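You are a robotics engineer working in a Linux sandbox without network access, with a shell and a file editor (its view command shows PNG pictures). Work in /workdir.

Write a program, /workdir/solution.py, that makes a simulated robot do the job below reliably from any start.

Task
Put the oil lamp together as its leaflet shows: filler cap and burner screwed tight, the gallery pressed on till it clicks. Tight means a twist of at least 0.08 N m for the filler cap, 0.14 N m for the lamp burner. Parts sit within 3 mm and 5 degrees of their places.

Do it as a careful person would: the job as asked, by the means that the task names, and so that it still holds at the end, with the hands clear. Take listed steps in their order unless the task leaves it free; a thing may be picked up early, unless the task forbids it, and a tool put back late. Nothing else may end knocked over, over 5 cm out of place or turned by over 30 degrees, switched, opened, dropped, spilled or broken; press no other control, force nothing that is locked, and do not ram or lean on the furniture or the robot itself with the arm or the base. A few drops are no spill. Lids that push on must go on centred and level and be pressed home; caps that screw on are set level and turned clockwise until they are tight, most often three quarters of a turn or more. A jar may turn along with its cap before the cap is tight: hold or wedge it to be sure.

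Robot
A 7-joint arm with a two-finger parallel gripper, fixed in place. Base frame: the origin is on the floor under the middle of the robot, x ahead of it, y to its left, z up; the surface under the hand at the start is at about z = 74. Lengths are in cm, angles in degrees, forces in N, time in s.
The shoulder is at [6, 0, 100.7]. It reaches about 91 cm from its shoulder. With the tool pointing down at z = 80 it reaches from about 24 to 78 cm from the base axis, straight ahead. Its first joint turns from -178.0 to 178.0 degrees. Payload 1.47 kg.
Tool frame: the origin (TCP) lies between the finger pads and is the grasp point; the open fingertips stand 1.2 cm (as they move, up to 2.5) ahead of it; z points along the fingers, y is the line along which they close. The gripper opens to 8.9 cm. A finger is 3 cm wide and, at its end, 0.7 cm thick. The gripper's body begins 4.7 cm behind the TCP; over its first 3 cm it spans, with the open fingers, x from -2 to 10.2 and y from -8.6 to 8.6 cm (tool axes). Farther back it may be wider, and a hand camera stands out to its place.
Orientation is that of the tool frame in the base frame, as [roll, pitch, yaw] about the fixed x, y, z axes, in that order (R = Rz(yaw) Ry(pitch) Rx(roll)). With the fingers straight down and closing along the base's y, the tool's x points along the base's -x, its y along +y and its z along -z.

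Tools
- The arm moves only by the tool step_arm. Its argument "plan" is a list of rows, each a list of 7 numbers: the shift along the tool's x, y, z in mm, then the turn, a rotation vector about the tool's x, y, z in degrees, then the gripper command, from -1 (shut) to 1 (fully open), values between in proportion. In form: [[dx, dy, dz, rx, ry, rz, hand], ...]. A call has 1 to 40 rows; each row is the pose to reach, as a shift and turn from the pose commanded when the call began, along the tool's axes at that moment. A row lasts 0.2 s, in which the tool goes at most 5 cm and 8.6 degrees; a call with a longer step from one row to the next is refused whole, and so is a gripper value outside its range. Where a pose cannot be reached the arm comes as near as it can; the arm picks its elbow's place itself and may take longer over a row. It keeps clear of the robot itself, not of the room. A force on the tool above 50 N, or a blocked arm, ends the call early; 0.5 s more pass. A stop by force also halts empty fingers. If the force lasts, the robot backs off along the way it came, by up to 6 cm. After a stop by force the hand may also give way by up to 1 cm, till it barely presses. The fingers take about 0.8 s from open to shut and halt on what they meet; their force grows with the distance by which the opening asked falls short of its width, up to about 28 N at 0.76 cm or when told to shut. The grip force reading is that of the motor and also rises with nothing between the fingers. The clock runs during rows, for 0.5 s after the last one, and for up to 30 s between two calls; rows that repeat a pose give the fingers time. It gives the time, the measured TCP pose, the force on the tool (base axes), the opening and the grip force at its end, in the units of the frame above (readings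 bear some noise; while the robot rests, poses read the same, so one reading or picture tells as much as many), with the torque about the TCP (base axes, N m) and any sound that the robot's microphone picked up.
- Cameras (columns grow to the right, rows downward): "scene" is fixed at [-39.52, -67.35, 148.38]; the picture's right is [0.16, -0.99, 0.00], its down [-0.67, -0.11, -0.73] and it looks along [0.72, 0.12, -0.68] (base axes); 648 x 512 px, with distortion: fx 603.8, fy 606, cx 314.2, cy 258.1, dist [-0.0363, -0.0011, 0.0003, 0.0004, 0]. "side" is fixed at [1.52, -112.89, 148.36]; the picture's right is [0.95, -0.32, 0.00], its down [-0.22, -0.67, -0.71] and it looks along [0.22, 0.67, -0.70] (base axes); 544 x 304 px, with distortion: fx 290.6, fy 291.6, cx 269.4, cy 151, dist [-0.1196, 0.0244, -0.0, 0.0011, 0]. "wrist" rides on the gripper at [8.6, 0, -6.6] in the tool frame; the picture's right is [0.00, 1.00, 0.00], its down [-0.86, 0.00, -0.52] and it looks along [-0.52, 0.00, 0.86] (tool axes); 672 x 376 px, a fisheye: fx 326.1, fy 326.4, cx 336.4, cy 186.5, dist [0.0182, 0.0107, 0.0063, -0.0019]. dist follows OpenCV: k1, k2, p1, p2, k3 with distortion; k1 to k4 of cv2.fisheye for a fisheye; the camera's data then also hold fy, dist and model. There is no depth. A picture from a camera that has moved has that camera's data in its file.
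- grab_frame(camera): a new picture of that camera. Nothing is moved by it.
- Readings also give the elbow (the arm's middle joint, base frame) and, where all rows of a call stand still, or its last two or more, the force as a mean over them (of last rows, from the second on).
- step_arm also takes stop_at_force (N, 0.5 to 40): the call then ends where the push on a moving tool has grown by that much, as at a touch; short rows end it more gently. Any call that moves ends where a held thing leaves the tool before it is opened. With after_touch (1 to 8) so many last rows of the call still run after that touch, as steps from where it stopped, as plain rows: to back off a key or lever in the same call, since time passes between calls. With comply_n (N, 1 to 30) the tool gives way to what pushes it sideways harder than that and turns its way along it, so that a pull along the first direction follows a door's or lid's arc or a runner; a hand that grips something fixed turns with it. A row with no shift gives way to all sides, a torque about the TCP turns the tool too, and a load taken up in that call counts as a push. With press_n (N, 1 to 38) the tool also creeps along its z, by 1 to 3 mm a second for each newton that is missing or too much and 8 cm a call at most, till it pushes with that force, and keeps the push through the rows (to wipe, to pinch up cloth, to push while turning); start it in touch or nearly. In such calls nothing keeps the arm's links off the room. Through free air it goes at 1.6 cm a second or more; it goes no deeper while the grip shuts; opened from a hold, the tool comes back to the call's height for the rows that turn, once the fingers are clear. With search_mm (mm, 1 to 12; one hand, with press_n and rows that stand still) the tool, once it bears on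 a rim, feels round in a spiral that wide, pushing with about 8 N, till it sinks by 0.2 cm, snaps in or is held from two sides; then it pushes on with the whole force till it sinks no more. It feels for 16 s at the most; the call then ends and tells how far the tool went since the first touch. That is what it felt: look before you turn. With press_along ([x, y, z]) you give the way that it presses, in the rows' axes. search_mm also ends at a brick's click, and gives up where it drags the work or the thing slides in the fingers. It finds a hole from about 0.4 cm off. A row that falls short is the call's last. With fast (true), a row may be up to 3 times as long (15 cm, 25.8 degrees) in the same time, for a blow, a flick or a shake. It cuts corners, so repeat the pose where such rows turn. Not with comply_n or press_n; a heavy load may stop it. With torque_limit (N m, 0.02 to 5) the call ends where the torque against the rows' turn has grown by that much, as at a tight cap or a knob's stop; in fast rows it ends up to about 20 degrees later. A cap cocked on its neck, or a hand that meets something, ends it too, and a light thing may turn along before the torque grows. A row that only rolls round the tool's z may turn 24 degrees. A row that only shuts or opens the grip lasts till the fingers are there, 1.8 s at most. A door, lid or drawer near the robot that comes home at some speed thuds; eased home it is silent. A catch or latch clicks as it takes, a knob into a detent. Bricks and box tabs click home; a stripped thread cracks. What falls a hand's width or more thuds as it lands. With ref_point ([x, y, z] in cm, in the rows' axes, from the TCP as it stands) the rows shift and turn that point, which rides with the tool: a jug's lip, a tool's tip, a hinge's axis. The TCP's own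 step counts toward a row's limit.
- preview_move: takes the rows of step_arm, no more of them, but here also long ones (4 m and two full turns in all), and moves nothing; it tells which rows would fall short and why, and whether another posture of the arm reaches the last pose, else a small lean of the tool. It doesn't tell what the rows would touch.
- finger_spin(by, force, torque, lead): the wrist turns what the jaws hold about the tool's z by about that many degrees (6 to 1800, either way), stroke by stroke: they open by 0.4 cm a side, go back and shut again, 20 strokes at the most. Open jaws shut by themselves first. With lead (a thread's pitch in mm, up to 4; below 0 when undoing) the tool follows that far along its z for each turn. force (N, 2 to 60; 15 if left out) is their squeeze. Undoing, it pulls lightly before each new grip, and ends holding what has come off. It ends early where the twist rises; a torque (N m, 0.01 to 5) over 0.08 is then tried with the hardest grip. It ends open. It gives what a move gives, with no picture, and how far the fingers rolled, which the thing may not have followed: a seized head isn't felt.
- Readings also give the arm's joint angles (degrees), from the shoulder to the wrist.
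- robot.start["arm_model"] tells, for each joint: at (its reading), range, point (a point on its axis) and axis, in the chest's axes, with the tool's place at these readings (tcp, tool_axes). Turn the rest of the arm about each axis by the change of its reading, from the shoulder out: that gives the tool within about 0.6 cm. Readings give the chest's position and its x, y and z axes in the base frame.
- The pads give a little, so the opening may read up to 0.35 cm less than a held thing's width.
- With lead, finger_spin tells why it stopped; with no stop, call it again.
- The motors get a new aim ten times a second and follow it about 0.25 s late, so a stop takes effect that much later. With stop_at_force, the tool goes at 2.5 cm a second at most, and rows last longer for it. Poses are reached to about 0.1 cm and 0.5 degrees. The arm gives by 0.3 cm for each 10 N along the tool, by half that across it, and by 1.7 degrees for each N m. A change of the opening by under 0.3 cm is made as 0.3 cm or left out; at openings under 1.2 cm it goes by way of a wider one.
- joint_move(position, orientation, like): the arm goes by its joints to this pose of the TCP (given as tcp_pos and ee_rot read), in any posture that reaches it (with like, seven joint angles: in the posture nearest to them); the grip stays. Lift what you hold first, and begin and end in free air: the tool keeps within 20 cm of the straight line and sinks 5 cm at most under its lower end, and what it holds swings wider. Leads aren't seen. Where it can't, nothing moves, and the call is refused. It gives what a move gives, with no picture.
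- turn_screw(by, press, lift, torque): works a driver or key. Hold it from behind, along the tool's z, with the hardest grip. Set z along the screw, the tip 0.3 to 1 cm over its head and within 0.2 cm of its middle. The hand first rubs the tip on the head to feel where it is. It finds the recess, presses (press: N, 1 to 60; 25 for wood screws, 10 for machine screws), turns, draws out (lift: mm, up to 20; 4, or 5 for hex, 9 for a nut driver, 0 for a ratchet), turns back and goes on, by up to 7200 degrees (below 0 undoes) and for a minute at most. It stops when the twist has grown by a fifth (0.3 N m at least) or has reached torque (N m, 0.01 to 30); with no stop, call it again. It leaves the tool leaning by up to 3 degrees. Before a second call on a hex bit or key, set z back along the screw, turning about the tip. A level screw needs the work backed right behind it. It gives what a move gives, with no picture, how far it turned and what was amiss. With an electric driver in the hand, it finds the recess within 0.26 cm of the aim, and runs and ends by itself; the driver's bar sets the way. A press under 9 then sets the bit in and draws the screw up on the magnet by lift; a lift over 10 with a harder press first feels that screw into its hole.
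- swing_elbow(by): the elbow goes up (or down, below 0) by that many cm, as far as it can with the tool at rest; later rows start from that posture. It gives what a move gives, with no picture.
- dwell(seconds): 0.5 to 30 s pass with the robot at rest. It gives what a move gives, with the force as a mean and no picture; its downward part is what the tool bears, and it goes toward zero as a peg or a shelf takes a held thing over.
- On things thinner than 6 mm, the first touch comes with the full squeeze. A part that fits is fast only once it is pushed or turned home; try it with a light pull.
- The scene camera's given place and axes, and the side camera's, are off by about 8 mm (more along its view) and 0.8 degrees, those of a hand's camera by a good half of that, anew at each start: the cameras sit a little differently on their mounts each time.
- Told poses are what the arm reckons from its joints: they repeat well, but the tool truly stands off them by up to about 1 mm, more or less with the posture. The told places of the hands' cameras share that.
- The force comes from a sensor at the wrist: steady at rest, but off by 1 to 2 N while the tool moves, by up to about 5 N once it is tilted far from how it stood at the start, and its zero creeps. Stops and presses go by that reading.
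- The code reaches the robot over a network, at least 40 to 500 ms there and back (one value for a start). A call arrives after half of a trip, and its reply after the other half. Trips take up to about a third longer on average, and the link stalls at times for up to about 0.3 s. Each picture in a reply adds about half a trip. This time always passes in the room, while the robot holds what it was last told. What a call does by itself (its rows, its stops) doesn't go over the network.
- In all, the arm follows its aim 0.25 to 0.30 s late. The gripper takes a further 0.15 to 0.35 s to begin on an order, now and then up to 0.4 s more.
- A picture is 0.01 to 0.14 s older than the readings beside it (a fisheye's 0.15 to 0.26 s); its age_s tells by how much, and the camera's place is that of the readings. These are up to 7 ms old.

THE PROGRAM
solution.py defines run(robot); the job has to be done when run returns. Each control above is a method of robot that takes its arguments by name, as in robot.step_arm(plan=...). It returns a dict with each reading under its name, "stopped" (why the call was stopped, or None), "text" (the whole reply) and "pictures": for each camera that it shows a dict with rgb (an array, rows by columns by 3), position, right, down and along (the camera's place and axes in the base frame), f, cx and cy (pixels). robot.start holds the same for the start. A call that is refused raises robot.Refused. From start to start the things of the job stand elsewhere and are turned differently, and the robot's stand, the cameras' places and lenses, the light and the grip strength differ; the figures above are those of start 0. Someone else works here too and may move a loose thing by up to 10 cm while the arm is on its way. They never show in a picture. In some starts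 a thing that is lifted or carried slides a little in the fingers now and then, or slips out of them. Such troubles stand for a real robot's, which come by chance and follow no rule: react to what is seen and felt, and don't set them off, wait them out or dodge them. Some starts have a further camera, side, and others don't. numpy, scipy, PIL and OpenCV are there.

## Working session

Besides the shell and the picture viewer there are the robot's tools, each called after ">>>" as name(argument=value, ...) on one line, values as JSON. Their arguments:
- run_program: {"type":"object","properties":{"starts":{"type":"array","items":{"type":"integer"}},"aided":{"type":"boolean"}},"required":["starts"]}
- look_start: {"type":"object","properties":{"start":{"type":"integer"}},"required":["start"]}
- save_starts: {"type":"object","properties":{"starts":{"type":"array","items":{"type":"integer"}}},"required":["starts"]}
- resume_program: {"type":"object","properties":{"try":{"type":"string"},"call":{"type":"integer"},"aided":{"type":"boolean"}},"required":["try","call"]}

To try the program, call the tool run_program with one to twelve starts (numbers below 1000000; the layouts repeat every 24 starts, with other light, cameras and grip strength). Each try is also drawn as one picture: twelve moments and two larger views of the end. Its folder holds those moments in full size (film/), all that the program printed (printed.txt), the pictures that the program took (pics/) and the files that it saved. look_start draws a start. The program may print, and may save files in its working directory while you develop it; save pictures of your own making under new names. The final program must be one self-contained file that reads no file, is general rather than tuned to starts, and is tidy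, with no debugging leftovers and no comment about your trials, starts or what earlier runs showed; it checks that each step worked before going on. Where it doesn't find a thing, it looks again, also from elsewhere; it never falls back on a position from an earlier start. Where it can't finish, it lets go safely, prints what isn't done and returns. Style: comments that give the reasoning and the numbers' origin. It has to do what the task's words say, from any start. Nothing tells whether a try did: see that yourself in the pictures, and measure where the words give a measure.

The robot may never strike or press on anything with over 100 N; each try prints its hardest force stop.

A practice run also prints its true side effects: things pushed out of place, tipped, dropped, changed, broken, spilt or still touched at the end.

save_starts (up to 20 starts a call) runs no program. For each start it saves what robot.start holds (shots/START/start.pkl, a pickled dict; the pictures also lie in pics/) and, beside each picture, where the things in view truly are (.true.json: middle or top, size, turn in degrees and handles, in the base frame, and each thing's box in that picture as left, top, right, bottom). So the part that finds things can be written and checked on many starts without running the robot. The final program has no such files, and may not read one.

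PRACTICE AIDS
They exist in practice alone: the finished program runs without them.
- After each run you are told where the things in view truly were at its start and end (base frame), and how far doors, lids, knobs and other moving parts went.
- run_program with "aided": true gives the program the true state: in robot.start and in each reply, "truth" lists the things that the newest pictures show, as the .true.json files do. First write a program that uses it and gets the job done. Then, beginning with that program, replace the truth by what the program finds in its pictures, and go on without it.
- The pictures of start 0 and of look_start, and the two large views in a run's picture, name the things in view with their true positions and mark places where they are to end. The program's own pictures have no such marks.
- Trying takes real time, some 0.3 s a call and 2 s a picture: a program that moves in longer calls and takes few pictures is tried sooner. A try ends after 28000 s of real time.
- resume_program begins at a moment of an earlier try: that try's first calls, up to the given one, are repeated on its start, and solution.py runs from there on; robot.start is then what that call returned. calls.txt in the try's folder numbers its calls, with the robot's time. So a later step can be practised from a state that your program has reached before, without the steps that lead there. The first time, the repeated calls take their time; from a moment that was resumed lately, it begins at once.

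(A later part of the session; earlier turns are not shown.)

```bash
cd /workdir; ls; wc -l src/*.py; cat src/i_plan.py
```

```text
pics
runs
shots
solution.py
src
start0
tools
v
   53 src/a_head.py
  144 src/b_shape.py
  228 src/c_vision.py
   66 src/d_hand.py
  144 src/e_arm.py
   63 src/f_parts.py
  138 src/g_table.py
  174 src/h_find.py
  140 src/i_plan.py
  223 src/j_work.py
  417 src/k_job.py
 1790 total


YAWS = np.arange(0, 360, 15)
BACK_OFF = 5.0  # cm along the fingers from which the hand looks at a part before it closes in
LIFT = 4.0


def jaws(part):
    """The opening with which the fingers come to a part and leave it."""
    return min(part.grip[0] + (2.4 if part is SHADE else 1.3), FULL_OPENING)


@lru_cache
def holds(part):
    """Ways to hold the part, best first: a cost, the fingers' pitch against its axis, and its body in the tool frame."""
    width, low, high = part.grip
    tip, wall, anchor = fingertip(width), np.linspace(low, high, 41)[:, None], max((low + high) / 2, high - 1)
    # The ring is too wide for the jaws, so they pinch its rim.
    asides = (6.77, -6.77) if part is RING else (0,)
    way_in = np.concatenate([hand_points(width + 0.7)] + [hand_points(jaws(part)) - UP * back for back in (1.5, 3, BACK_OFF)])
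    found = []
    for pitch, x, y, depth in product(range(-150, 151, 10), np.arange(-3, 4) * 0.4, asides, (0, 0.2, 0.4, 0.6, 0.8, 1.1, 1.7)):
        axis = aim(0, pitch).T @ UP
        held = Body(part.shape, np.array([x, y, tip - depth]) - axis * anchor, axis)
        # The pads touch it along a line, which counts for less where it runs close to their edges.
        across, _, along = held.at(wall).T
        bite = np.mean(np.clip(np.minimum((1.5 - np.abs(across)) / 0.3, (tip - along) / 0.6), 0, 1)) * (high - low)
        if bite > 0.3 and nearest(way_in, [held]) > 0.12:
            # At a pitch below zero the camera is under the hand, where it sees less of the lamp.
            found.append((1.2 / bite + 0.2 * x * x + (pitch / (50 if pitch > 0 else 35)) ** 2, pitch, held))
    return sorted(found, key=first)


def tool_poses(held, body, yaws):
    """Tool poses that make `held` of the tool frame into `body`, turned by each of the yaws about its axis."""
    level, closing = heading(azimuth(body.axis) + 90), unit(np.array([0, 1, 0]) - held.axis * held.axis[1])
    R = np.c_[body.axis, level, np.cross(body.axis, level)] @ np.c_[held.axis, closing, np.cross(held.axis, closing)].T
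    R = Rotation.from_rotvec(np.radians(yaws)[:, None] * body.axis).as_matrix() @ R
    return body.base - R @ held.base, R


def nearest_pose(held, body, R):
    """The tool pose nearest to the axes R that makes `held` into `body`."""
    R = swing(R @ held.axis, body.axis) @ R
    return body.base - R @ held.base, R


def roomy_poses(table, part, held, body, rise, margin=0.15):
    """Tool poses for the part as `body` from which the hand can back off and rise, each with a cost for its risks."""
    p, R = tool_poses(held, body, YAWS)
    hand = hand_points(jaws(part))
    tips = np.r_[hand[hand[:, 2] > hand[:, 2].max() - 0.1], finger_corners(part.grip[0])]
    keep = (R[:, 2, 2] < -0.2 - margin / 3) & (table.clearance(placed(tips, p, R), part) > margin)
    p, R = p[keep], R[keep]
    way_back = p[:, None] - np.linspace(0, BACK_OFF, 4)[:, None] * R[:, None, :, 2]
    way_up = p[:, None] + np.linspace(0, rise, 4)[1:, None] * UP
    points = placed(hand, np.concatenate([way_back, way_up], 1), R[:, None])
    room = nearest(points, table.others(part)).min(1)
    keep = np.minimum(room, table.headroom(points).min(1)) > margin
    risks = 0.7 * np.maximum(2 - room, 0) ** 2
    # What has gone wrong once is tried with the fingers turned another way.
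    for at, axes in table.balks:
        risks += 2.5 * (np.linalg.norm((p - at)[:, :2], axis=1) < BACK_OFF + 1) * (np.abs(R[:, :, 1] @ axes[:, 1]) > 0.85)
    return p[keep], R[keep], risks[keep]


def easiest(arm, p, R, risks, rise):
    """The cost and the pose of the one that is easiest to reach, back off from and rise from."""
    if not len(p):
        return np.inf, None, None
    costs = risks + arm.postures(np.r_[p, p - BACK_OFF * R[:, :, 2], p + rise * UP], np.r_[R, R, R])[1].reshape(3, -1).max(0)
    return costs.min(), p[costs.argmin()], R[costs.argmin()]


def plan_carry(arm, table, part, lift, targets, rise):
    """The easiest way to bring the part to one of the targets: its hold, the tool's axes for taking it, the target."""
    best, tried, body = (np.inf, None), Counter(), table.bodies[part]
    ends = (body, body.flipped()) if part.reversible else (body,)
    for cost, pitch, held in holds(part):
        # Holds of one pitch are much alike to the arm, so two of each are enough.
        if cost > best[0] or tried[pitch] >= 2:
            continue
        takes = [np.concatenate(rows) for rows in zip(*(roomy_poses(table, part, held, end, lift) for end in ends))]
        puts = [roomy_poses(table, part, held, target, rise) for target in targets if len(takes[0])]
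        if any(len(put[0]) for put in puts):
            tried[pitch] += 1
            take_cost, _, R = easiest(arm, *takes, lift)
            for target, put in zip(targets, puts) if cost + take_cost < best[0] else ():
                best = min(best, (cost + take_cost + easiest(arm, *put, rise)[0], (held, R, target)), key=first)
    return best[1]


def plan_push(arm, table, part):
    """A tool pose behind the part, and a push of the shut fingers from there that brings it nearest to the open."""
    body, hand, spot = table.bodies[part], hand_points(0.0), table.free_spot(part, arm.shoulder)
    skin, steps, found = body.skin(0.7), np.linspace(0, 1, 6)[:, None], []
    for yaw, tilt, side, short in product(YAWS, (0, 20, 35, 50), (1, -1), (0, 0.8)):
        R = aim(yaw, tilt)
        push = side * 7 * R[:, 1]
        # The fingers' backs start half a cm behind it, and their lowest corner is as high over the ground.
        tip = body.middle - short * heading(yaw) - unit(push) * (((body.middle - skin) @ unit(push)).max() + 1.85)
        tip[2] = skin[:, 2].min() + 0.5 + 1.5 * np.sin(np.radians(tilt))
        p = tip - fingertip(0) * R[:, 2]
        gaps = (table.clearance(placed(hand, p - steps * BACK_OFF * R[:, 2], R)),
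                table.clearance(placed(hand, p + steps * push, R), part),
                table.clearance(skin + 0.4 * UP + (steps * push)[:, None], part))
        if np.min(gaps) > 0.15 and table.read(table.top, body.middle + 1.5 * push):
            cost = arm.postures([p, p + push], [R, R])[1].max() + np.linalg.norm(body.middle + push - spot)
            found.append((cost, (p, R, push)))
    return min((entry for entry in found if np.isfinite(entry[0])), key=first, default=(0, None))[1]


def plan_route(arm, table, points, part, p, R):
    """Poses and postures that lead to (p, R) with room for the points of the tool frame, or None.

    The straight way by the joints is tried first, then ever higher ones.
    """
    def stop(p, R, level, below):
        # High up the arm doesn't reach so far out. Where it can, it keeps the posture that it has below.
        inward = np.array([0, 4, 8, 14] * 2)
        places = np.r_[p[:2], level] - inward[:, None] * heading(arm.bearing(p))
        postures, costs = arm.postures(places, [R] * 8, np.r_[[below] * 4, arm.usual_postures(places[4:], R)])
        best = (costs + inward / 4 + np.abs(postures - below).max(1) / 60).argmin()
        return [(places[best], R, postures[best])] if level > p[2] + 1 and np.isfinite(costs[best]) else []

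    (goal, cost), tight = arm.postures(p, R), []
    for level in (0, 86, 93, 100, 107, 114, 121) if np.isfinite(cost[0]) else ():
        stops = stop(arm.p, arm.R, level, arm.q) + stop(p, R, level, goal[0]) + [(p, R, goal[0])]
        postures = [arm.q] + [posture for _, _, posture in stops]
        way = np.concatenate([np.linspace(a, b, int(np.abs(b - a).max() / 2) + 3) for a, b in zip(postures, postures[1:])])
        at, axes = arm.forward(way)[:2]
        room = table.clearance(placed(points, at, axes), part)
        # Close to either end the way may be as tight as that end is. Else it is to have 2.5 cm, at a pinch 1 cm.
        ends = np.minimum(*(room[k] - 0.25 + 0.15 * np.linalg.norm(at - at[k], axis=1) for k in (0, -1)))
        lack = np.maximum(np.minimum(ends, 2.5) - room, 0).sum()
        if lack == 0:
            return stops
        if (room >= np.minimum(ends, 1)).all():
            tight.append((lack, stops))
    return min(tight, key=first, default=(0, None))[1]
```

```bash
cd /workdir; cat src/j_work.py
```

```text
class Worker:
    """Looks, moves and handles one part at a time."""

    def __init__(self, robot):
        self.arm = Arm(robot)
        self.mount = None  # how the hand's camera sits off its told place
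        self.views = []  # pictures since anything last moved
        self.part = self.held = None  # the part in the fingers, and its body in the tool frame
        self.gripped = None  # that body as it was when taken, or when it last slid
        self.bearing = self.arm.bearing(self.arm.p)  # of the middle of the work
        self.table = Table(self.arm.shoulder, self.bearing)
        fixed = [View(picture) for name, picture in robot.start["pictures"].items() if name != "wrist"]
        # The first raster may cut a board off.
        self.orient(fixed)
        self.orient(fixed)

    def orient(self, views):
        """Lay the raster along the two green boards, on and between which the work lies; tells how far off it was."""
        arm, table, before = self.arm, self.table, self.bearing
        boards = [table.corner + corners.mean(0) * Table.CELL @ table.axes for corners in table.boards(views)]
        if len(boards) == 2:
            right, left = sorted(boards, key=arm.bearing)
            middle, along = (right + left) / 2, unit(left - right)
            self.bearing = arm.bearing(middle)
            self.table = Table(arm.shoulder + along * ((middle - arm.shoulder) @ along), azimuth(along) - 90)
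        return abs(self.bearing - before)

    @property
    def carried(self):
        return self.held.moved(self.arm.R, self.arm.p)

    def points(self):
        """Points on the hand and on what it holds, in the tool frame."""
        hand = hand_points(round(self.arm.width, 1))
        return np.r_[hand, self.held.skin(1.0)] if self.part else hand

    def reach(self, p, R):
        """Go to the pose if there is a free way, and tell whether there was."""
        for _ in range(4):
            stops = plan_route(self.arm, self.table, self.points(), self.part, p, R)
            if not stops or self.arm.swing_through(stops):
                return bool(stops)
        return False

    def travel(self, p, R):
        if not self.reach(p, R):
            self.table.balks.append((p, R))
            raise Trouble("no free way for the hand")

    def set_jaws(self, opening):
        """Open or close the empty hand, after backing off from whatever the fingers might sweep."""
        arm = self.arm
        sweep = np.r_[hand_points(opening), hand_points(round((opening + arm.width) / 2, 1))]
        if abs(opening - arm.width) > 0.3 and self.table.clearance(placed(sweep, arm.p, arm.R)) < 1.2:
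            arm.shift(-4 * arm.R[:, 2], stride=1.0, stop_at_force=8)
        arm.grip(opening)

    def look(self):
        picture = self.arm.robot.grab_frame(camera="wrist")["pictures"]["wrist"]
        view = View(picture, np.zeros(6) if self.mount is None else self.mount)
        view.add_fingers(self.arm.p, self.arm.R, self.arm.width)
        self.views.append(view)
        return view

    def look_from(self, eye, R):
        """Take a picture with the camera there, or somewhat higher, if the hand can get there."""
        for p in eye - R @ CAMERA + np.array([0, 5, 10])[:, None] * UP:
            if self.table.clearance(placed(self.points(), p, R)) > 3:
                return self.look() if self.reach(p, R) else None
        return None

    def survey(self, offset):
        """Zigzag over the table, 38 cm above it, so that several pictures show each place from different sides."""
        self.set_jaws(FULL_OPENING)
        for k in np.arange(-4, 5) * (1 if self.arm.bearing(self.arm.p) < self.bearing else -1):
            yaw = self.bearing + 9 * k + offset
            self.look_from(np.r_[self.arm.shoulder[:2], TABLE + 38] + heading(yaw) * (62 if k % 2 else 49), aim(yaw, 35 if k % 2 else 31))

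    def look_around(self, point, distance, count):
        """Up to `count` pictures of the point from different sides; the steeper ones are for far points."""
        self.set_jaws(FULL_OPENING)
        views = []
        for yaw, tilt in (100, 3), (0, 58), (-100, 3), (0, 0), (50, 50), (-50, 50), (0, 30), (0, 72):
            R = aim(self.arm.bearing(point) + yaw, tilt)
            if len(views) < count:
                views += filter(None, [self.look_from(point - R @ CAMERA_AXIS * distance, R)])
        return views

    def take(self, part, held, R, lift):
        """Close in on the part after a last look at it, grip it and lift it."""
        arm, table = self.arm, self.table
        self.set_jaws(jaws(part))
        if (R @ held.axis) @ table.bodies[part].axis < 0:
            table.bodies[part] = table.bodies[part].flipped()
        p, R = nearest_pose(held, table.bodies[part], R)
        self.travel(p - BACK_OFF * R[:, 2], R)
        view, body = self.look(), table.bodies[part]
        shifted = slide(body, grid(0.9, view, body.middle), [view], table.others(part))[1]
        still, moved = (refine(part, start, [view], table, (4, 3, 2, 2)) for start in (body, shifted))
        score, body = moved if moved[0] > 1.25 * still[0] else still
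        debug("hover", part, body, score)
        if score < 0.6 * part.faint:
            raise Trouble("it is no longer where it was seen")
        table.bodies[part], self.views = body, []
        p, R = nearest_pose(held, body, R)
        arm.move(p - 0.8 * BACK_OFF * R[:, 2], R, stop_at_force=8)
        arm.move(p, R, stride=0.5, stop_at_force=5)
        if np.linalg.norm(arm.p - p) > 0.3:
            debug("blocked", part, None, (arm.p - p) @ R, arm.force, arm.stopped[:80], arm.q)
            table.balks.append((p, R))
            arm.shift(-BACK_OFF * R[:, 2])
            raise Trouble("the fingers met something on their way to it")
        if arm.stopped:
            arm.shift(-0.15 * R[:, 2])
        arm.grip(0)
        debug("grip", part, None, arm.width)
        if not -0.2 < arm.width - part.grip[0] < 0.35:
            self.release(part)
            raise Trouble("the fingers didn't close on it as planned")
        # The pads have centred it between them and squared it to their faces.
        found = body.moved(arm.R.T, -arm.R.T @ arm.p)
        axis, height = found.axis * [1, 0, 1], np.mean(part.grip[1:])
        pinch = found.at(height) * [1, 0, 1] + held.at(height) * [0, 1, 0]
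        self.part = part
        self.held = self.gripped = Body(part.shape, pinch - unit(axis) * height, axis)
        arm.shift(UP * lift, stride=1.0)
        self.check_grip()

    def push_aside(self, part):
        """If there is a way, push the part toward the open with the shut fingers."""
        arm, plan = self.arm, plan_push(self.arm, self.table, part)
        if plan:
            p, R, push = plan
            debug("push", part, None, push, angle(R[:, 2], -UP))
            self.set_jaws(0.0)
            self.travel(p - BACK_OFF * R[:, 2], R)
            arm.move(p, R, stride=0.5, stop_at_force=5)
            if not arm.stopped:
                arm.shift(push, stride=0.5, stop_at_force=5)
            arm.shift(-0.05 * push - BACK_OFF * R[:, 2], stride=1.0)

    @property
    def holding(self):
        return self.arm.width > self.part.grip[0] - 0.22 and "left the tool" not in self.arm.stopped

    def check_grip(self):
        if not self.holding:
            raise Trouble("it slipped out of the fingers")

    def check_held(self, view):
        """Bring what is known of the held part up to date with a picture."""
        self.check_grip()
        p, R = self.arm.p, self.arm.R
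        score, body = track_held(self.gripped.moved(R, p), p, R, view, self.table.others(self.part))
        debug("held", self.part, body, score, R.T @ (body.middle - self.carried.middle), angle(body.axis, self.carried.axis))
        self.held = body.moved(R.T, -R.T @ p)
        # Small corrections aren't built on: the camera's errors would add up from look to look.
        if np.linalg.norm(self.held.middle - self.gripped.middle) > 0.25 or angle(self.held.axis, self.gripped.axis) > 6:
            self.gripped = self.held

    def carry_over(self, targets, rise):
        """Bring the held part to `rise` above the first of the targets at which the hand has room, and return that."""
        self.check_held(self.look())
        for target in targets:
            _, p, R = easiest(self.arm, *roomy_poses(self.table, self.part, self.held, target, rise, -0.35), rise)
            if p is not None:
                self.travel(p + UP * rise, R)
                return target
        raise Trouble("it can't be put there as it lies in the fingers")

    def lower(self, target):
        """Lower the held part till it touches, and tell how far above the target that is."""
        p, R = nearest_pose(self.held, target, self.arm.R)
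        self.arm.move(np.r_[self.arm.p[:2], p[2] - 2.5], stride=0.3, stop_at_force=2.5)
        self.check_grip()
        if not self.arm.stopped:
            raise Trouble("there is nothing under it where it should come to rest")
        # The arm may still be springing back from the touch, by several mm.
        self.arm.rest()
        return self.carried.base[2] - target.base[2]

    def release(self, part):
        if self.part:
            self.table.bodies[part] = self.carried
        self.part, self.held, self.views = None, None, []
        self.arm.grip(jaws(part))
        self.arm.shift(-BACK_OFF * self.arm.R[:, 2], stride=1.0)

    def set_down(self, targets):
        target = self.carry_over(targets, 2.0)
        self.check_held(self.look())
        self.arm.move(*nearest_pose(self.held, target.moved(np.eye(3), UP), self.arm.R))
        self.lower(target)
        self.release(self.part)

    def free_hand(self):
        """After trouble: back off, and set down whatever is still in the fingers."""
        arm, part = self.arm, self.part
        if part and not self.holding:
            self.part = self.held = None
        if self.part:
            arm.shift(UP * 2, stride=1.0, stop_at_force=8)
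            # Upright is best; some holds only allow it to be laid down much as it was found.
            self.set_down([place for tilt in sorted(part.shape.rests) for place in self.spare_places(part, tilt)])
        else:
            arm.grip(max(arm.opening, arm.width + 1))
            arm.shift(-3 * arm.R[:, 2], stride=1.0, stop_at_force=8)

    def let_go(self):
        """End with empty fingers: what can't be taken to a free spot is set down on whatever is under it."""
        try:
            self.free_hand()
        except (Trouble, self.arm.robot.Refused):
            if self.part:
                self.arm.shift(UP * (TABLE - self.carried.middle[2]), stride=0.8, stop_at_force=3)
                self.release(self.part)

    def spare_places(self, part, tilt):
        """Bodies of the part at this tilt on a free spot; lying across the arm, it can be reached from either end."""
        spot = self.table.free_spot(part, self.arm.shoulder)
        return [resting(part.shape, tilt, self.arm.bearing(spot) + yaw, spot) for yaw in ((90, -90) if tilt % 180 else (0,))]
```

```bash
cd /workdir; cat src/k_job.py
```

```text
# Where to try next, in mm along and across the camera's line of sight, when a part lands on a rim.
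NUDGES = ((0, 0), (0, 0), (0.8, 0), (-0.8, 0), (0, 0.8), (0, -0.8),
          (1.2, 1.2), (1.2, -1.2), (-1.2, 1.2), (-1.2, -1.2), (2, 0), (-2, 0), (0, 2), (0, -2))
CLOSE_FITS = CAP, WICK, BURNER, GALLERY, SPREADER  # under a mm of play
ATTEMPTS = 6
PLAIN = 0.14  # the support from which the lamp counts as seen; in the open it gets about 0.35
LEVEL = 0.001, 0.01, 0.01  # the slack of something that is known to stand upright at its height
TIGHT = 1.5  # times the twist that the task asks for


class Assembly(Worker):
    """Builds the lamp up on its font."""

    def __init__(self, robot):
        super().__init__(robot)
        self.lamp = [FONT, NECK]  # what is together so far
        self.fastened = set()  # what has got tight or has clicked
        self.offered = None  # the part that was last brought over the lamp, and so may be on it
        self.surveys = 0

    def seat(self, part, above=0.0):
        """The part's body at its place on the lamp, in line with what it goes on."""
        font, host = self.table.bodies[FONT], self.table.bodies[part.host]
        return Body(part.shape, np.r_[host.at(part.meets - part.host.seat)[:2], font.base[2] + part.seat + above])

    @property
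    def height(self):
        return max(part.seat + part.shape.height for part in self.lamp)

    def rise(self, part):
        """How far above its seat the part clears what stands in line with it."""
        return (part.meets if part is CAP else self.height) + 1.2 - part.seat

    def find_font(self):
        """Find the font in the survey, then fit it and the camera's mount to pictures from all sides of it."""
        if self.orient(self.views) > 10:
            self.survey(0)
        table, font = self.table, detect_font(self.views, self.table)
        if font is None:
            raise Trouble("the font isn't to be seen")
        self.mount, (table.bodies[FONT],) = calibrate(np.zeros(6), [font], self.views, (12, 8, 5, 3), False)
        table.map_ground(self.views)
        self.look_around(font.at(9), 29, 4)
        self.mount, (font,) = calibrate(self.mount, [table.bodies[FONT]], self.views, (12, 8, 5, 3), False)
        self.mount, (font,) = calibrate(self.mount, [font], self.views, (5, 3, 2, 2), True)
        table.bodies[FONT] = Body(FONT.shape, np.r_[font.base[:2], TABLE])
        debug("font", FONT, table.bodies[FONT], support([font], best_views(self.views, font.at(15), (), 4)), self.mount)
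        if support([font], best_views(self.views, font.at(15), (), 4)) < PLAIN:
            del table.bodies[FONT]
            raise Trouble("the font isn't to be seen")

    def follow_lamp(self, views, others, radius, slack):
        """Look for the lamp within the radius of where it was, and tell how well the views show it."""
        lamp = [self.table.bodies[part] for part in self.lamp if part not in (NECK, CAP)]

        def fitted(shift):
            found = fit([body.moved(np.eye(3), shift) for body in lamp], views, others, (slack, slack, *LEVEL))
            return support(found, views, others), found[0].base - lamp[0].base

        shifts = grid(radius, views[0], lamp[0].middle)
        still, moved = fitted(np.zeros(3)), fitted(shifts[scan(lamp, shifts, views, others).argmax()])
        score, shift = moved if moved[0] > 1.3 * max(still[0], PLAIN) else still
        debug("sight", FONT, lamp[0].moved(np.eye(3), shift), score, shift)
        for part in self.lamp if score > PLAIN else ():
            self.table.bodies[part] = self.table.bodies[part].moved(np.eye(3), shift)
        return score

    def find_lamp(self):
        if FONT not in self.table.bodies:
            self.find_font()
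        else:
            font = self.table.bodies[FONT]
            # It may have been moved by 10 cm.
            views = sorted(self.views, key=lambda view: view.pixel_size(font.at(15)))[:5]
            if not views or self.follow_lamp(views, (), 11, 0.5) < PLAIN:
                raise Trouble("the lamp isn't to be seen")
            close = self.look_around(self.table.bodies[FONT].at(max(12, self.height - 8)), 29, 3)
            self.follow_lamp(close or views, (), 0.5, 0.3)
        if CAP not in self.lamp:
            table = self.table
            table.bodies[NECK] = detect_neck(table.bodies[FONT], self.views)
            debug("font", FONT, table.bodies[FONT], azimuth(table.bodies[NECK].base - table.bodies[FONT].base))

    def draw_near(self):
        """If the font stands so far out that upright fingers can't work on it, set it a little nearer."""
        arm, table, font = self.arm, self.table, self.table.bodies[FONT]
        # With upright fingers over the lamp the arm is straight at 71 cm. The font is to stay within 5 cm of its place.
        beyond = max(np.linalg.norm((table.bodies[part].base - arm.shoulder)[:2]) - reach for part, reach in ((FONT, 68.5), (NECK, 69.5)))
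        if beyond < 0 or len(self.lamp) > 2:
            return
        spots = [font.moved(np.eye(3), -max(3.5, beyond + 0.5) * heading(arm.bearing(font.base) + yaw)) for yaw in (0, 15, -15, 30, -30)]
        spots = [spot for spot in spots if table.clearance(spot.skin(1.0) + UP * 0.7, FONT, NECK) > 0.5]
        plan = plan_carry(arm, table, FONT, 0.7, spots[:1], 0.7)
        if plan:
            held, R, spot = plan
            debug("plan", FONT, None, azimuth(held.axis[[2, 0]] * [-1, 1]), held.base, angle(R[:, 2], -UP), spot.base - font.base)
            try:
                self.take(FONT, held, R, 0.7)
                arm.shift(spot.base - font.base, stride=0.5)
                self.lower(spot)
            finally:
                self.release(FONT)
                table.bodies[FONT] = Body(FONT.shape, np.r_[table.bodies[FONT].base[:2], TABLE])
            self.take_stock()

    def take_stock(self):
        """Survey the table afresh, and find the lamp and all loose parts."""
        self.views = []
        self.survey((0, 4.5, -4.5)[self.surveys % 3])
        self.surveys += 1
        self.find_lamp()
        table, loose = self.table, [part for part in LARGEST_FIRST if part not in self.lamp]
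        known = {part: table.bodies.pop(part) for part in loose if part in table.bodies}
        for part, body in known.items():
            score, body = refine(part, body, self.views, table)
            if score > 1.5 * part.faint:
                table.bodies[part] = body
        missing, doubtful = without(loose, *table.bodies), []
        while missing:
            part, score, body = self.identify(missing)
            debug("detect", part, body, score)
            missing.remove(part)
            if score > part.faint:
                table.bodies[part] = body
            if score < 1.3 * part.faint:
                doubtful.append(part)
        # The tall ones first, so that they are known when the hand comes down for the low ones.
        for part in sorted(doubtful, key=lambda part: -part.shape.height):
            places = colour_places(part, self.views, table)[1][:3] + UP * (TABLE + 2)
            self.seek(part, [table.bodies[part].middle, *places] if part in table.bodies else places)
        self.arm.bumped = False

    def identify(self, missing):
        """Look for the first of the missing parts; returns the part found, its likeness and its body."""
        part = missing[0]
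        score, body = detect(part, self.views, self.table)
        if part is self.offered:
            levels, radius = np.arange(part.seat, part.meets + 0.3, 0.4), 0.6 + 0.25 * part.shape.height
            on_lamp = search(part, [self.seat(part).base], radius, {0, 10, 20, 30}, self.views, self.table, levels)
            score, body = max((score, body), on_lamp, key=first)
        # A fair match may be another part of that colour, which then matches better.
        rivals = [(other, *search(other, [body.middle], 1.2, {0}, self.views, self.table)) for other in missing[1:]
                  if other.material == part.material and part.faint < score < 1.8 * part.faint]
        return max([(part, score, body), *rivals], key=lambda found: found[1])

    def seek(self, part, places):
        """Look at the places from close by, one after another, till the part is found at one."""
        table = self.table
        for place in places:
            self.look_around(place, 17 + 1.5 * part.shape.bound, 3)
            found = [refine(part, table.bodies.pop(part), self.views, table, (5, 3, 2, 2))] if part in table.bodies else []
            score, body = max(*found, search(part, [place], 1.6, part.tilts, self.views, table), (0.0, None), key=first)
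            debug("inspect", part, body, score)
            if score > part.faint:
                table.bodies[part] = body
                return

    def fetch(self, part):
        """Get the part into the fingers so that it can be put on; if need be, set it down and take it anew."""
        arm, table = self.arm, self.table
        for _ in range(5):
            if table.bodies[part].tilt > 0.5 or not table.level_under(table.bodies[part]):
                self.seek(part, [table.bodies[part].middle])
                if part not in table.bodies:
                    raise Trouble("it is no longer where it was seen")
            body, seat = table.bodies[part], self.seat(part, part.travel)
            on_lamp = np.linalg.norm((body.base - seat.base)[:2]) < 2
            lift = seat.base[2] + self.rise(part) - body.base[2] if on_lamp else LIFT
            # Taken lying, the chimney droops and the spreader's head hides its stem: the camera can't tell how they lean.
            blind = part in (CHIMNEY, SPREADER) and body.tilt > 45
            plan = None if blind else plan_carry(arm, table, part, lift, [seat], self.rise(part) - part.travel)
            direct = plan is not None
            # Failing that, it is set down as nearly upright as the hand can turn it, or at least in the open.
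            for tilt in sorted(rest for rest in part.shape.rests if rest < body.tilt + 45):
                # A squat part tips at about 45 degrees, so it may be let go short of how it is to rest.
                # That keeps the hand off the table.
                for short in (15, 28) if body.tilt > tilt + 45 and part.shape.radius > part.shape.height / 2 else (0,):
                    plan = plan or plan_carry(arm, table, part, lift, self.spare_places(part, tilt + short), 2.0)
            if plan is None:
                if not on_lamp:
                    self.push_aside(part)
                raise Trouble("the hand can't get at it where it lies")
            held, R, target = plan
            debug("plan", part, None, direct, azimuth(held.axis[[2, 0]] * [-1, 1]), held.base, angle(R[:, 2], -UP))
            self.take(part, held, R, lift)
            if direct:
                return
            self.set_down([target])
        raise Trouble("it doesn't come to lie so that it can be put on")

    def sight_host(self, views, part, others):
        """Fit the lamp, and then the part's host, to close pictures; tells how well they show the lamp."""
        table = self.table
        score = self.follow_lamp(views, others, 0.8, 0.08)
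        if score > PLAIN:
            host, others = table.bodies[part.host], table.others(part, part.host) + others
            found = fit([host], views, others, (0.04, 0.04, *LEVEL), reaches=(3, 2, 2))[0]
            if support([found], views, others) > 0.7 * PLAIN:
                table.bodies[part.host] = neck_toward(table.bodies[FONT], found.base) if part is CAP else found
            debug("host", part.host, table.bodies[part.host], support([table.bodies[part.host]], views, others), table.bodies[part.host].base - host.base)
        return score

    def line_up(self, part, above, nudge=(0, 0)):
        """Measure the held part against the lamp in one picture, so that the camera's errors cancel, and set it over its seat."""
        view = self.look()
        self.check_held(view)
        if part.shape.clear:
            view.block(self.carried.skin(1.0))
        # The held part hides some of the lamp. Once the shade is down over the chimney, too little is left to go by.
        covered = part is SHADE and self.carried.base[2] < self.table.bodies[CHIMNEY].middle[2]
        if not covered and self.sight_host([view], part, [self.carried]) < 0.4 * PLAIN:
            raise Trouble("the lamp is no longer where it was seen")
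        along = heading(azimuth(self.carried.base - view.eye))
        aside = (nudge[0] * along + nudge[1] * np.cross(UP, along)) / 10
        p, R = nearest_pose(self.held, self.seat(part, above).moved(np.eye(3), aside), self.arm.R)
        if p[2] < self.arm.p[2] - 0.5:
            self.arm.move(np.r_[p[:2], self.arm.p[2]], R, stop_at_force=8)
        self.arm.move(p, R, stride=0.5, stop_at_force=4)

    def feel_in(self, part):
        """Lower the held part into its place; where it lands on a rim, feel for the hole or try a little aside."""
        arm, seat, rim = self.arm, part.travel, part.meets - part.seat
        self.line_up(part, rim + 0.6)
        bodies = dict(self.table.bodies)
        for nudge in NUDGES:
            # Each look at the lamp starts afresh, so that the errors of one point of view don't add up.
            self.table.bodies.update(bodies)
            self.line_up(part, rim + 0.4, nudge)
            above = seat + self.lower(self.seat(part, seat))
            debug("lower", part, self.carried, above - seat, arm.force, arm.stopped[:30])
            down = arm.R.T @ -UP
            if part.shape.clear and 0.2 < above - rim < 1:
                # It can't rest higher than on the rim, so it has slid down the fingers by that much.
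                self.held = self.gripped = self.held.moved(np.eye(3), down * (above - rim))
                above = rim
            if above > rim - 0.3 and part in CLOSE_FITS and down[2] > 0.8:
                # Feeling round for the hole takes 8 N, which only a part that hangs straight from the fingers bears.
                arm.run([(arm.p, arm.R)] * 3, press_n=3, search_mm=3, press_along=down.tolist())
            elif seat + 0.25 < above < rim - 0.3:
                # It is in, but rubs: let the hand give way sideways.
                arm.run([(arm.p, arm.R)] * int(6 + 10 * (above - seat)), press_n=4, comply_n=1, press_along=down.tolist())
            self.check_grip()
            if abs(self.carried.base[2] - self.seat(part, above).base[2]) > 0.01: debug("ease", part, self.carried, self.carried.base[2] - self.seat(part, seat).base[2], arm.force, arm.stopped[:60])
            above = self.carried.base[2] - self.seat(part).base[2]
            # Held off its axis, as the ring is, it tips in the fingers by some degrees when it bears on its seat.
            if above < seat - 0.7 - 0.1 * np.linalg.norm((self.carried.base - arm.p)[:2]):
                raise Trouble("it has gone past its place")
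            # The chimney has too much play to jam: if it is halfway in, it is home and has slid in the fingers.
            if above < seat + (0.85 if part.shape.clear else 0.3):
                return
            # Giving way sideways, the hand doesn't drag the lamp along by a part that sticks.
            arm.shift(UP * max(rim + 0.6 - above, 0.5), stride=0.4, comply_n=1)
        raise Trouble("it doesn't go onto its place")

    def put_on(self, part):
        """Put the held part onto the lamp, as far as it goes without screwing or pressing."""
        self.offered = part
        self.carry_over([self.seat(part, part.travel)], self.rise(part) - part.travel)
        clear = self.arm.p[2] + 0.5
        try:
            self.feel_in(part)
        except Trouble:
            self.table.balks.append((self.arm.p, self.arm.R))
            if self.holding:
                self.arm.move(np.r_[self.arm.p[:2], clear], stride=0.4, comply_n=1)
            raise
        self.release(part)

    def upright_poses(self, part, fingertips, opening):
        """The longest run of free poses, turning clockwise, with the fingers straight down to this height on the part."""
        body = self.table.bodies[part] = self.seat(part, part.travel)
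        p = body.at(fingertips + fingertip(opening))
        R = np.array([aim(self.arm.bearing(p) + yaw, 0) for yaw in range(120, -121, -5)])
        free = self.table.clearance(placed(hand_points(opening), p, R), part) > 0.2
        runs = np.split(np.arange(len(R)), np.flatnonzero(~free))
        run = max((run[free[run]] for run in runs), key=len)
        if len(run) < 6:
            raise Trouble("the hand has no room over it")
        return p, R[run]

    def screw_tight(self, part):
        """Turn the part clockwise, stroke by stroke, till it resists, then inch it tight."""
        arm, opening = self.arm, part.grip[0] + 0.8
        # The fingertips stay clear of what is under the wall they take, or they would turn it back.
        p, R = self.upright_poses(part, part.grip[1] + 0.3, opening)
        R = R[max(len(R) - 35, 0) // 2:][:35]
        stroke = 5 * (len(R) - 1)
        self.travel(p + UP * BACK_OFF, R[0])
        arm.grip(opening)
        arm.move(p + UP * 0.8 * BACK_OFF, R[0])
        arm.move(p, R[0], stride=0.5, stop_at_force=5)
        snug, twist = False, 0.0
        for _ in range(1800 // stroke):
            idle = arm.twist
            arm.grip(0)
            if abs(arm.width - part.grip[0]) > 0.2:
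                break
            if snug:
                # A stop by torque backs the hand off and so loosens the thread again: the last degrees are
                # turned in small steps, pressing the font down so that it doesn't turn along.
                for _ in range(min(stroke // 3, 14)):
                    if twist < TIGHT * part.twist:
                        arm.roll(3, comply_n=2, press_n=9)
                        twist = arm.twist - idle
                        debug("inch", None, None, twist, azimuth(arm.R[:, 0]), arm.force, arm.stopped[:30])
                snug = twist > 0.5 * part.twist
            else:
                arm.roll(stroke, torque_limit=1.2 * part.twist, comply_n=2, press_n=3)
                snug = "torque" in arm.stopped or arm.twist - idle > 0.5 * part.twist
            turned = (azimuth(R[0].T @ arm.R[:, 0]) + 90) % 360 - 90
            debug("stroke", part, None, turned, stroke, arm.twist - idle, arm.p - p, arm.force, arm.stopped[:50])
            arm.grip(opening)
            if twist >= TIGHT * part.twist:
                break
            p = np.r_[(p + arm.p)[:2] / 2, p[2]]
            arm.run([(p, axes) for axes in [arm.R, *R[:int(max(turned, 0) / 5) + 1][::-4], R[0], R[0]]])
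        arm.shift(UP * BACK_OFF, stride=1.0)
        if twist < TIGHT * part.twist:
            raise Trouble("it doesn't get tight")
        self.fastened.add(part)

    def press_home(self, part):
        """Press on the part's rim with both fingertips, ever harder, till it clicks."""
        # At this opening the rim runs under the middle of the fingertips; they skid inward at 3.3 and outward at 4.5.
        arm, opening = self.arm, 3.95
        p, R = self.upright_poses(part, part.shape.height, opening)
        R = max(R, key=lambda axes: np.trace(axes.T @ arm.R))
        self.travel(p + UP * 3, R)
        arm.heard = ""
        for _ in range(3):
            arm.grip(opening)
            arm.move(p + UP, R)
            arm.move(p - UP, R, stride=0.3, stop_at_force=4)
            touch = arm.p
            for force in 10, 16, 22, 27, 31, 35, 38:
                arm.run([(arm.p, arm.R)] * 6, press_n=force, comply_n=2)
                debug("press", part, None, force, arm.p - p, arm.width, arm.force, arm.stopped[:60], arm.heard)
                if arm.clicked or np.linalg.norm(arm.p - touch) > 0.45:
                    break
            arm.shift(UP * 1.5, stride=0.5)
            arm.grip(jaws(part))
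            if arm.clicked:
                self.fastened.add(part)
                break
        arm.move(p + UP * BACK_OFF, R, stride=1.0)
        if part not in self.fastened:
            raise Trouble("it doesn't click")

    def sits(self, part, above, views):
        """Whether the views show the part that far above its seat."""
        others = self.table.others(part)
        self.sight_host(views, part, [self.seat(part, above)])
        if part is CAP and part in self.fastened:
            # The font may have turned a little along with the cap.
            font, cap = self.table.bodies[FONT], self.seat(CAP)
            arc = np.array([turn(UP, degrees) for degrees in range(-12, 13)]) @ (cap.base - font.base) + font.base
            self.table.bodies[NECK] = neck_toward(font, slide(cap, arc - cap.base, views, others)[1].base)
        seat = self.table.bodies[part] = self.seat(part, above)
        body = slide(seat, np.arange(-0.3, 1.5, 0.08)[:, None] * UP, views, others)[1]
        body = fit([body], views, others, (0.05, 0.05, 0.3, 1, 1), reaches=(3, 2, 2))[0]
        score = support([body], views, others)
        debug("sits", part, body, score, body.base - seat.base, body.tilt, len(views))
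        return score > 0.6 * part.faint and np.linalg.norm(body.base - seat.base) < 0.35 and body.tilt < 4

    def check_seat(self, part, above):
        """Make sure that the part is in its place: from where the hand stands, and in doubt from three sides."""
        if not self.sits(part, above, [self.look()]):
            views = self.look_around(self.seat(part).middle, 20 + part.shape.bound, 3)
            if not views or not self.sits(part, above, views):
                raise Trouble("it doesn't sit in its place")

    def add(self, part):
        """One step of the leaflet, from wherever the part now is."""
        if part not in self.table.bodies:
            raise Trouble("it isn't to be seen")
        body, seat = self.table.bodies[part], self.seat(part, part.travel / 2)
        if np.linalg.norm(body.base - seat.base) > 0.25 + part.travel / 2 or body.tilt > 4:
            if part in self.fastened:
                raise Trouble("it is fast, but not seen in its place")
            self.fetch(part)
            self.put_on(part)
            self.check_seat(part, part.travel)
        if part.travel and part not in self.fastened:
            self.screw_tight(part) if part.twist else self.press_home(part)
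            self.check_seat(part, 0)
        if part is LEAFLET_ORDER[-1]:
            # It has to hold with the hand well clear.
            self.look_around(self.seat(part).base - UP * 4, 30, 1)
            self.check_seat(part, 0)
        self.table.bodies[part], self.table.balks = self.seat(part), []
        self.lamp.append(part)

    def build(self):
        """Do the steps in order, each with a few attempts; returns the parts that are left undone."""
        for k, part in enumerate(LEAFLET_ORDER):
            for attempt in range(ATTEMPTS):
                try:
                    if attempt:
                        self.free_hand()
                    if attempt or not k:
                        self.take_stock()
                        self.draw_near()
                    self.add(part)
                    break
                except (Trouble, self.arm.robot.Refused) as trouble:
                    print(f"{part.name}: {trouble}")
            else:
                self.let_go()
                return LEAFLET_ORDER[k:]
        return ()


def run(robot):
    undone = Assembly(robot).build()
    print("Not done: " + ", ".join(part.name for part in undone) if undone else "The lamp is together.")
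```

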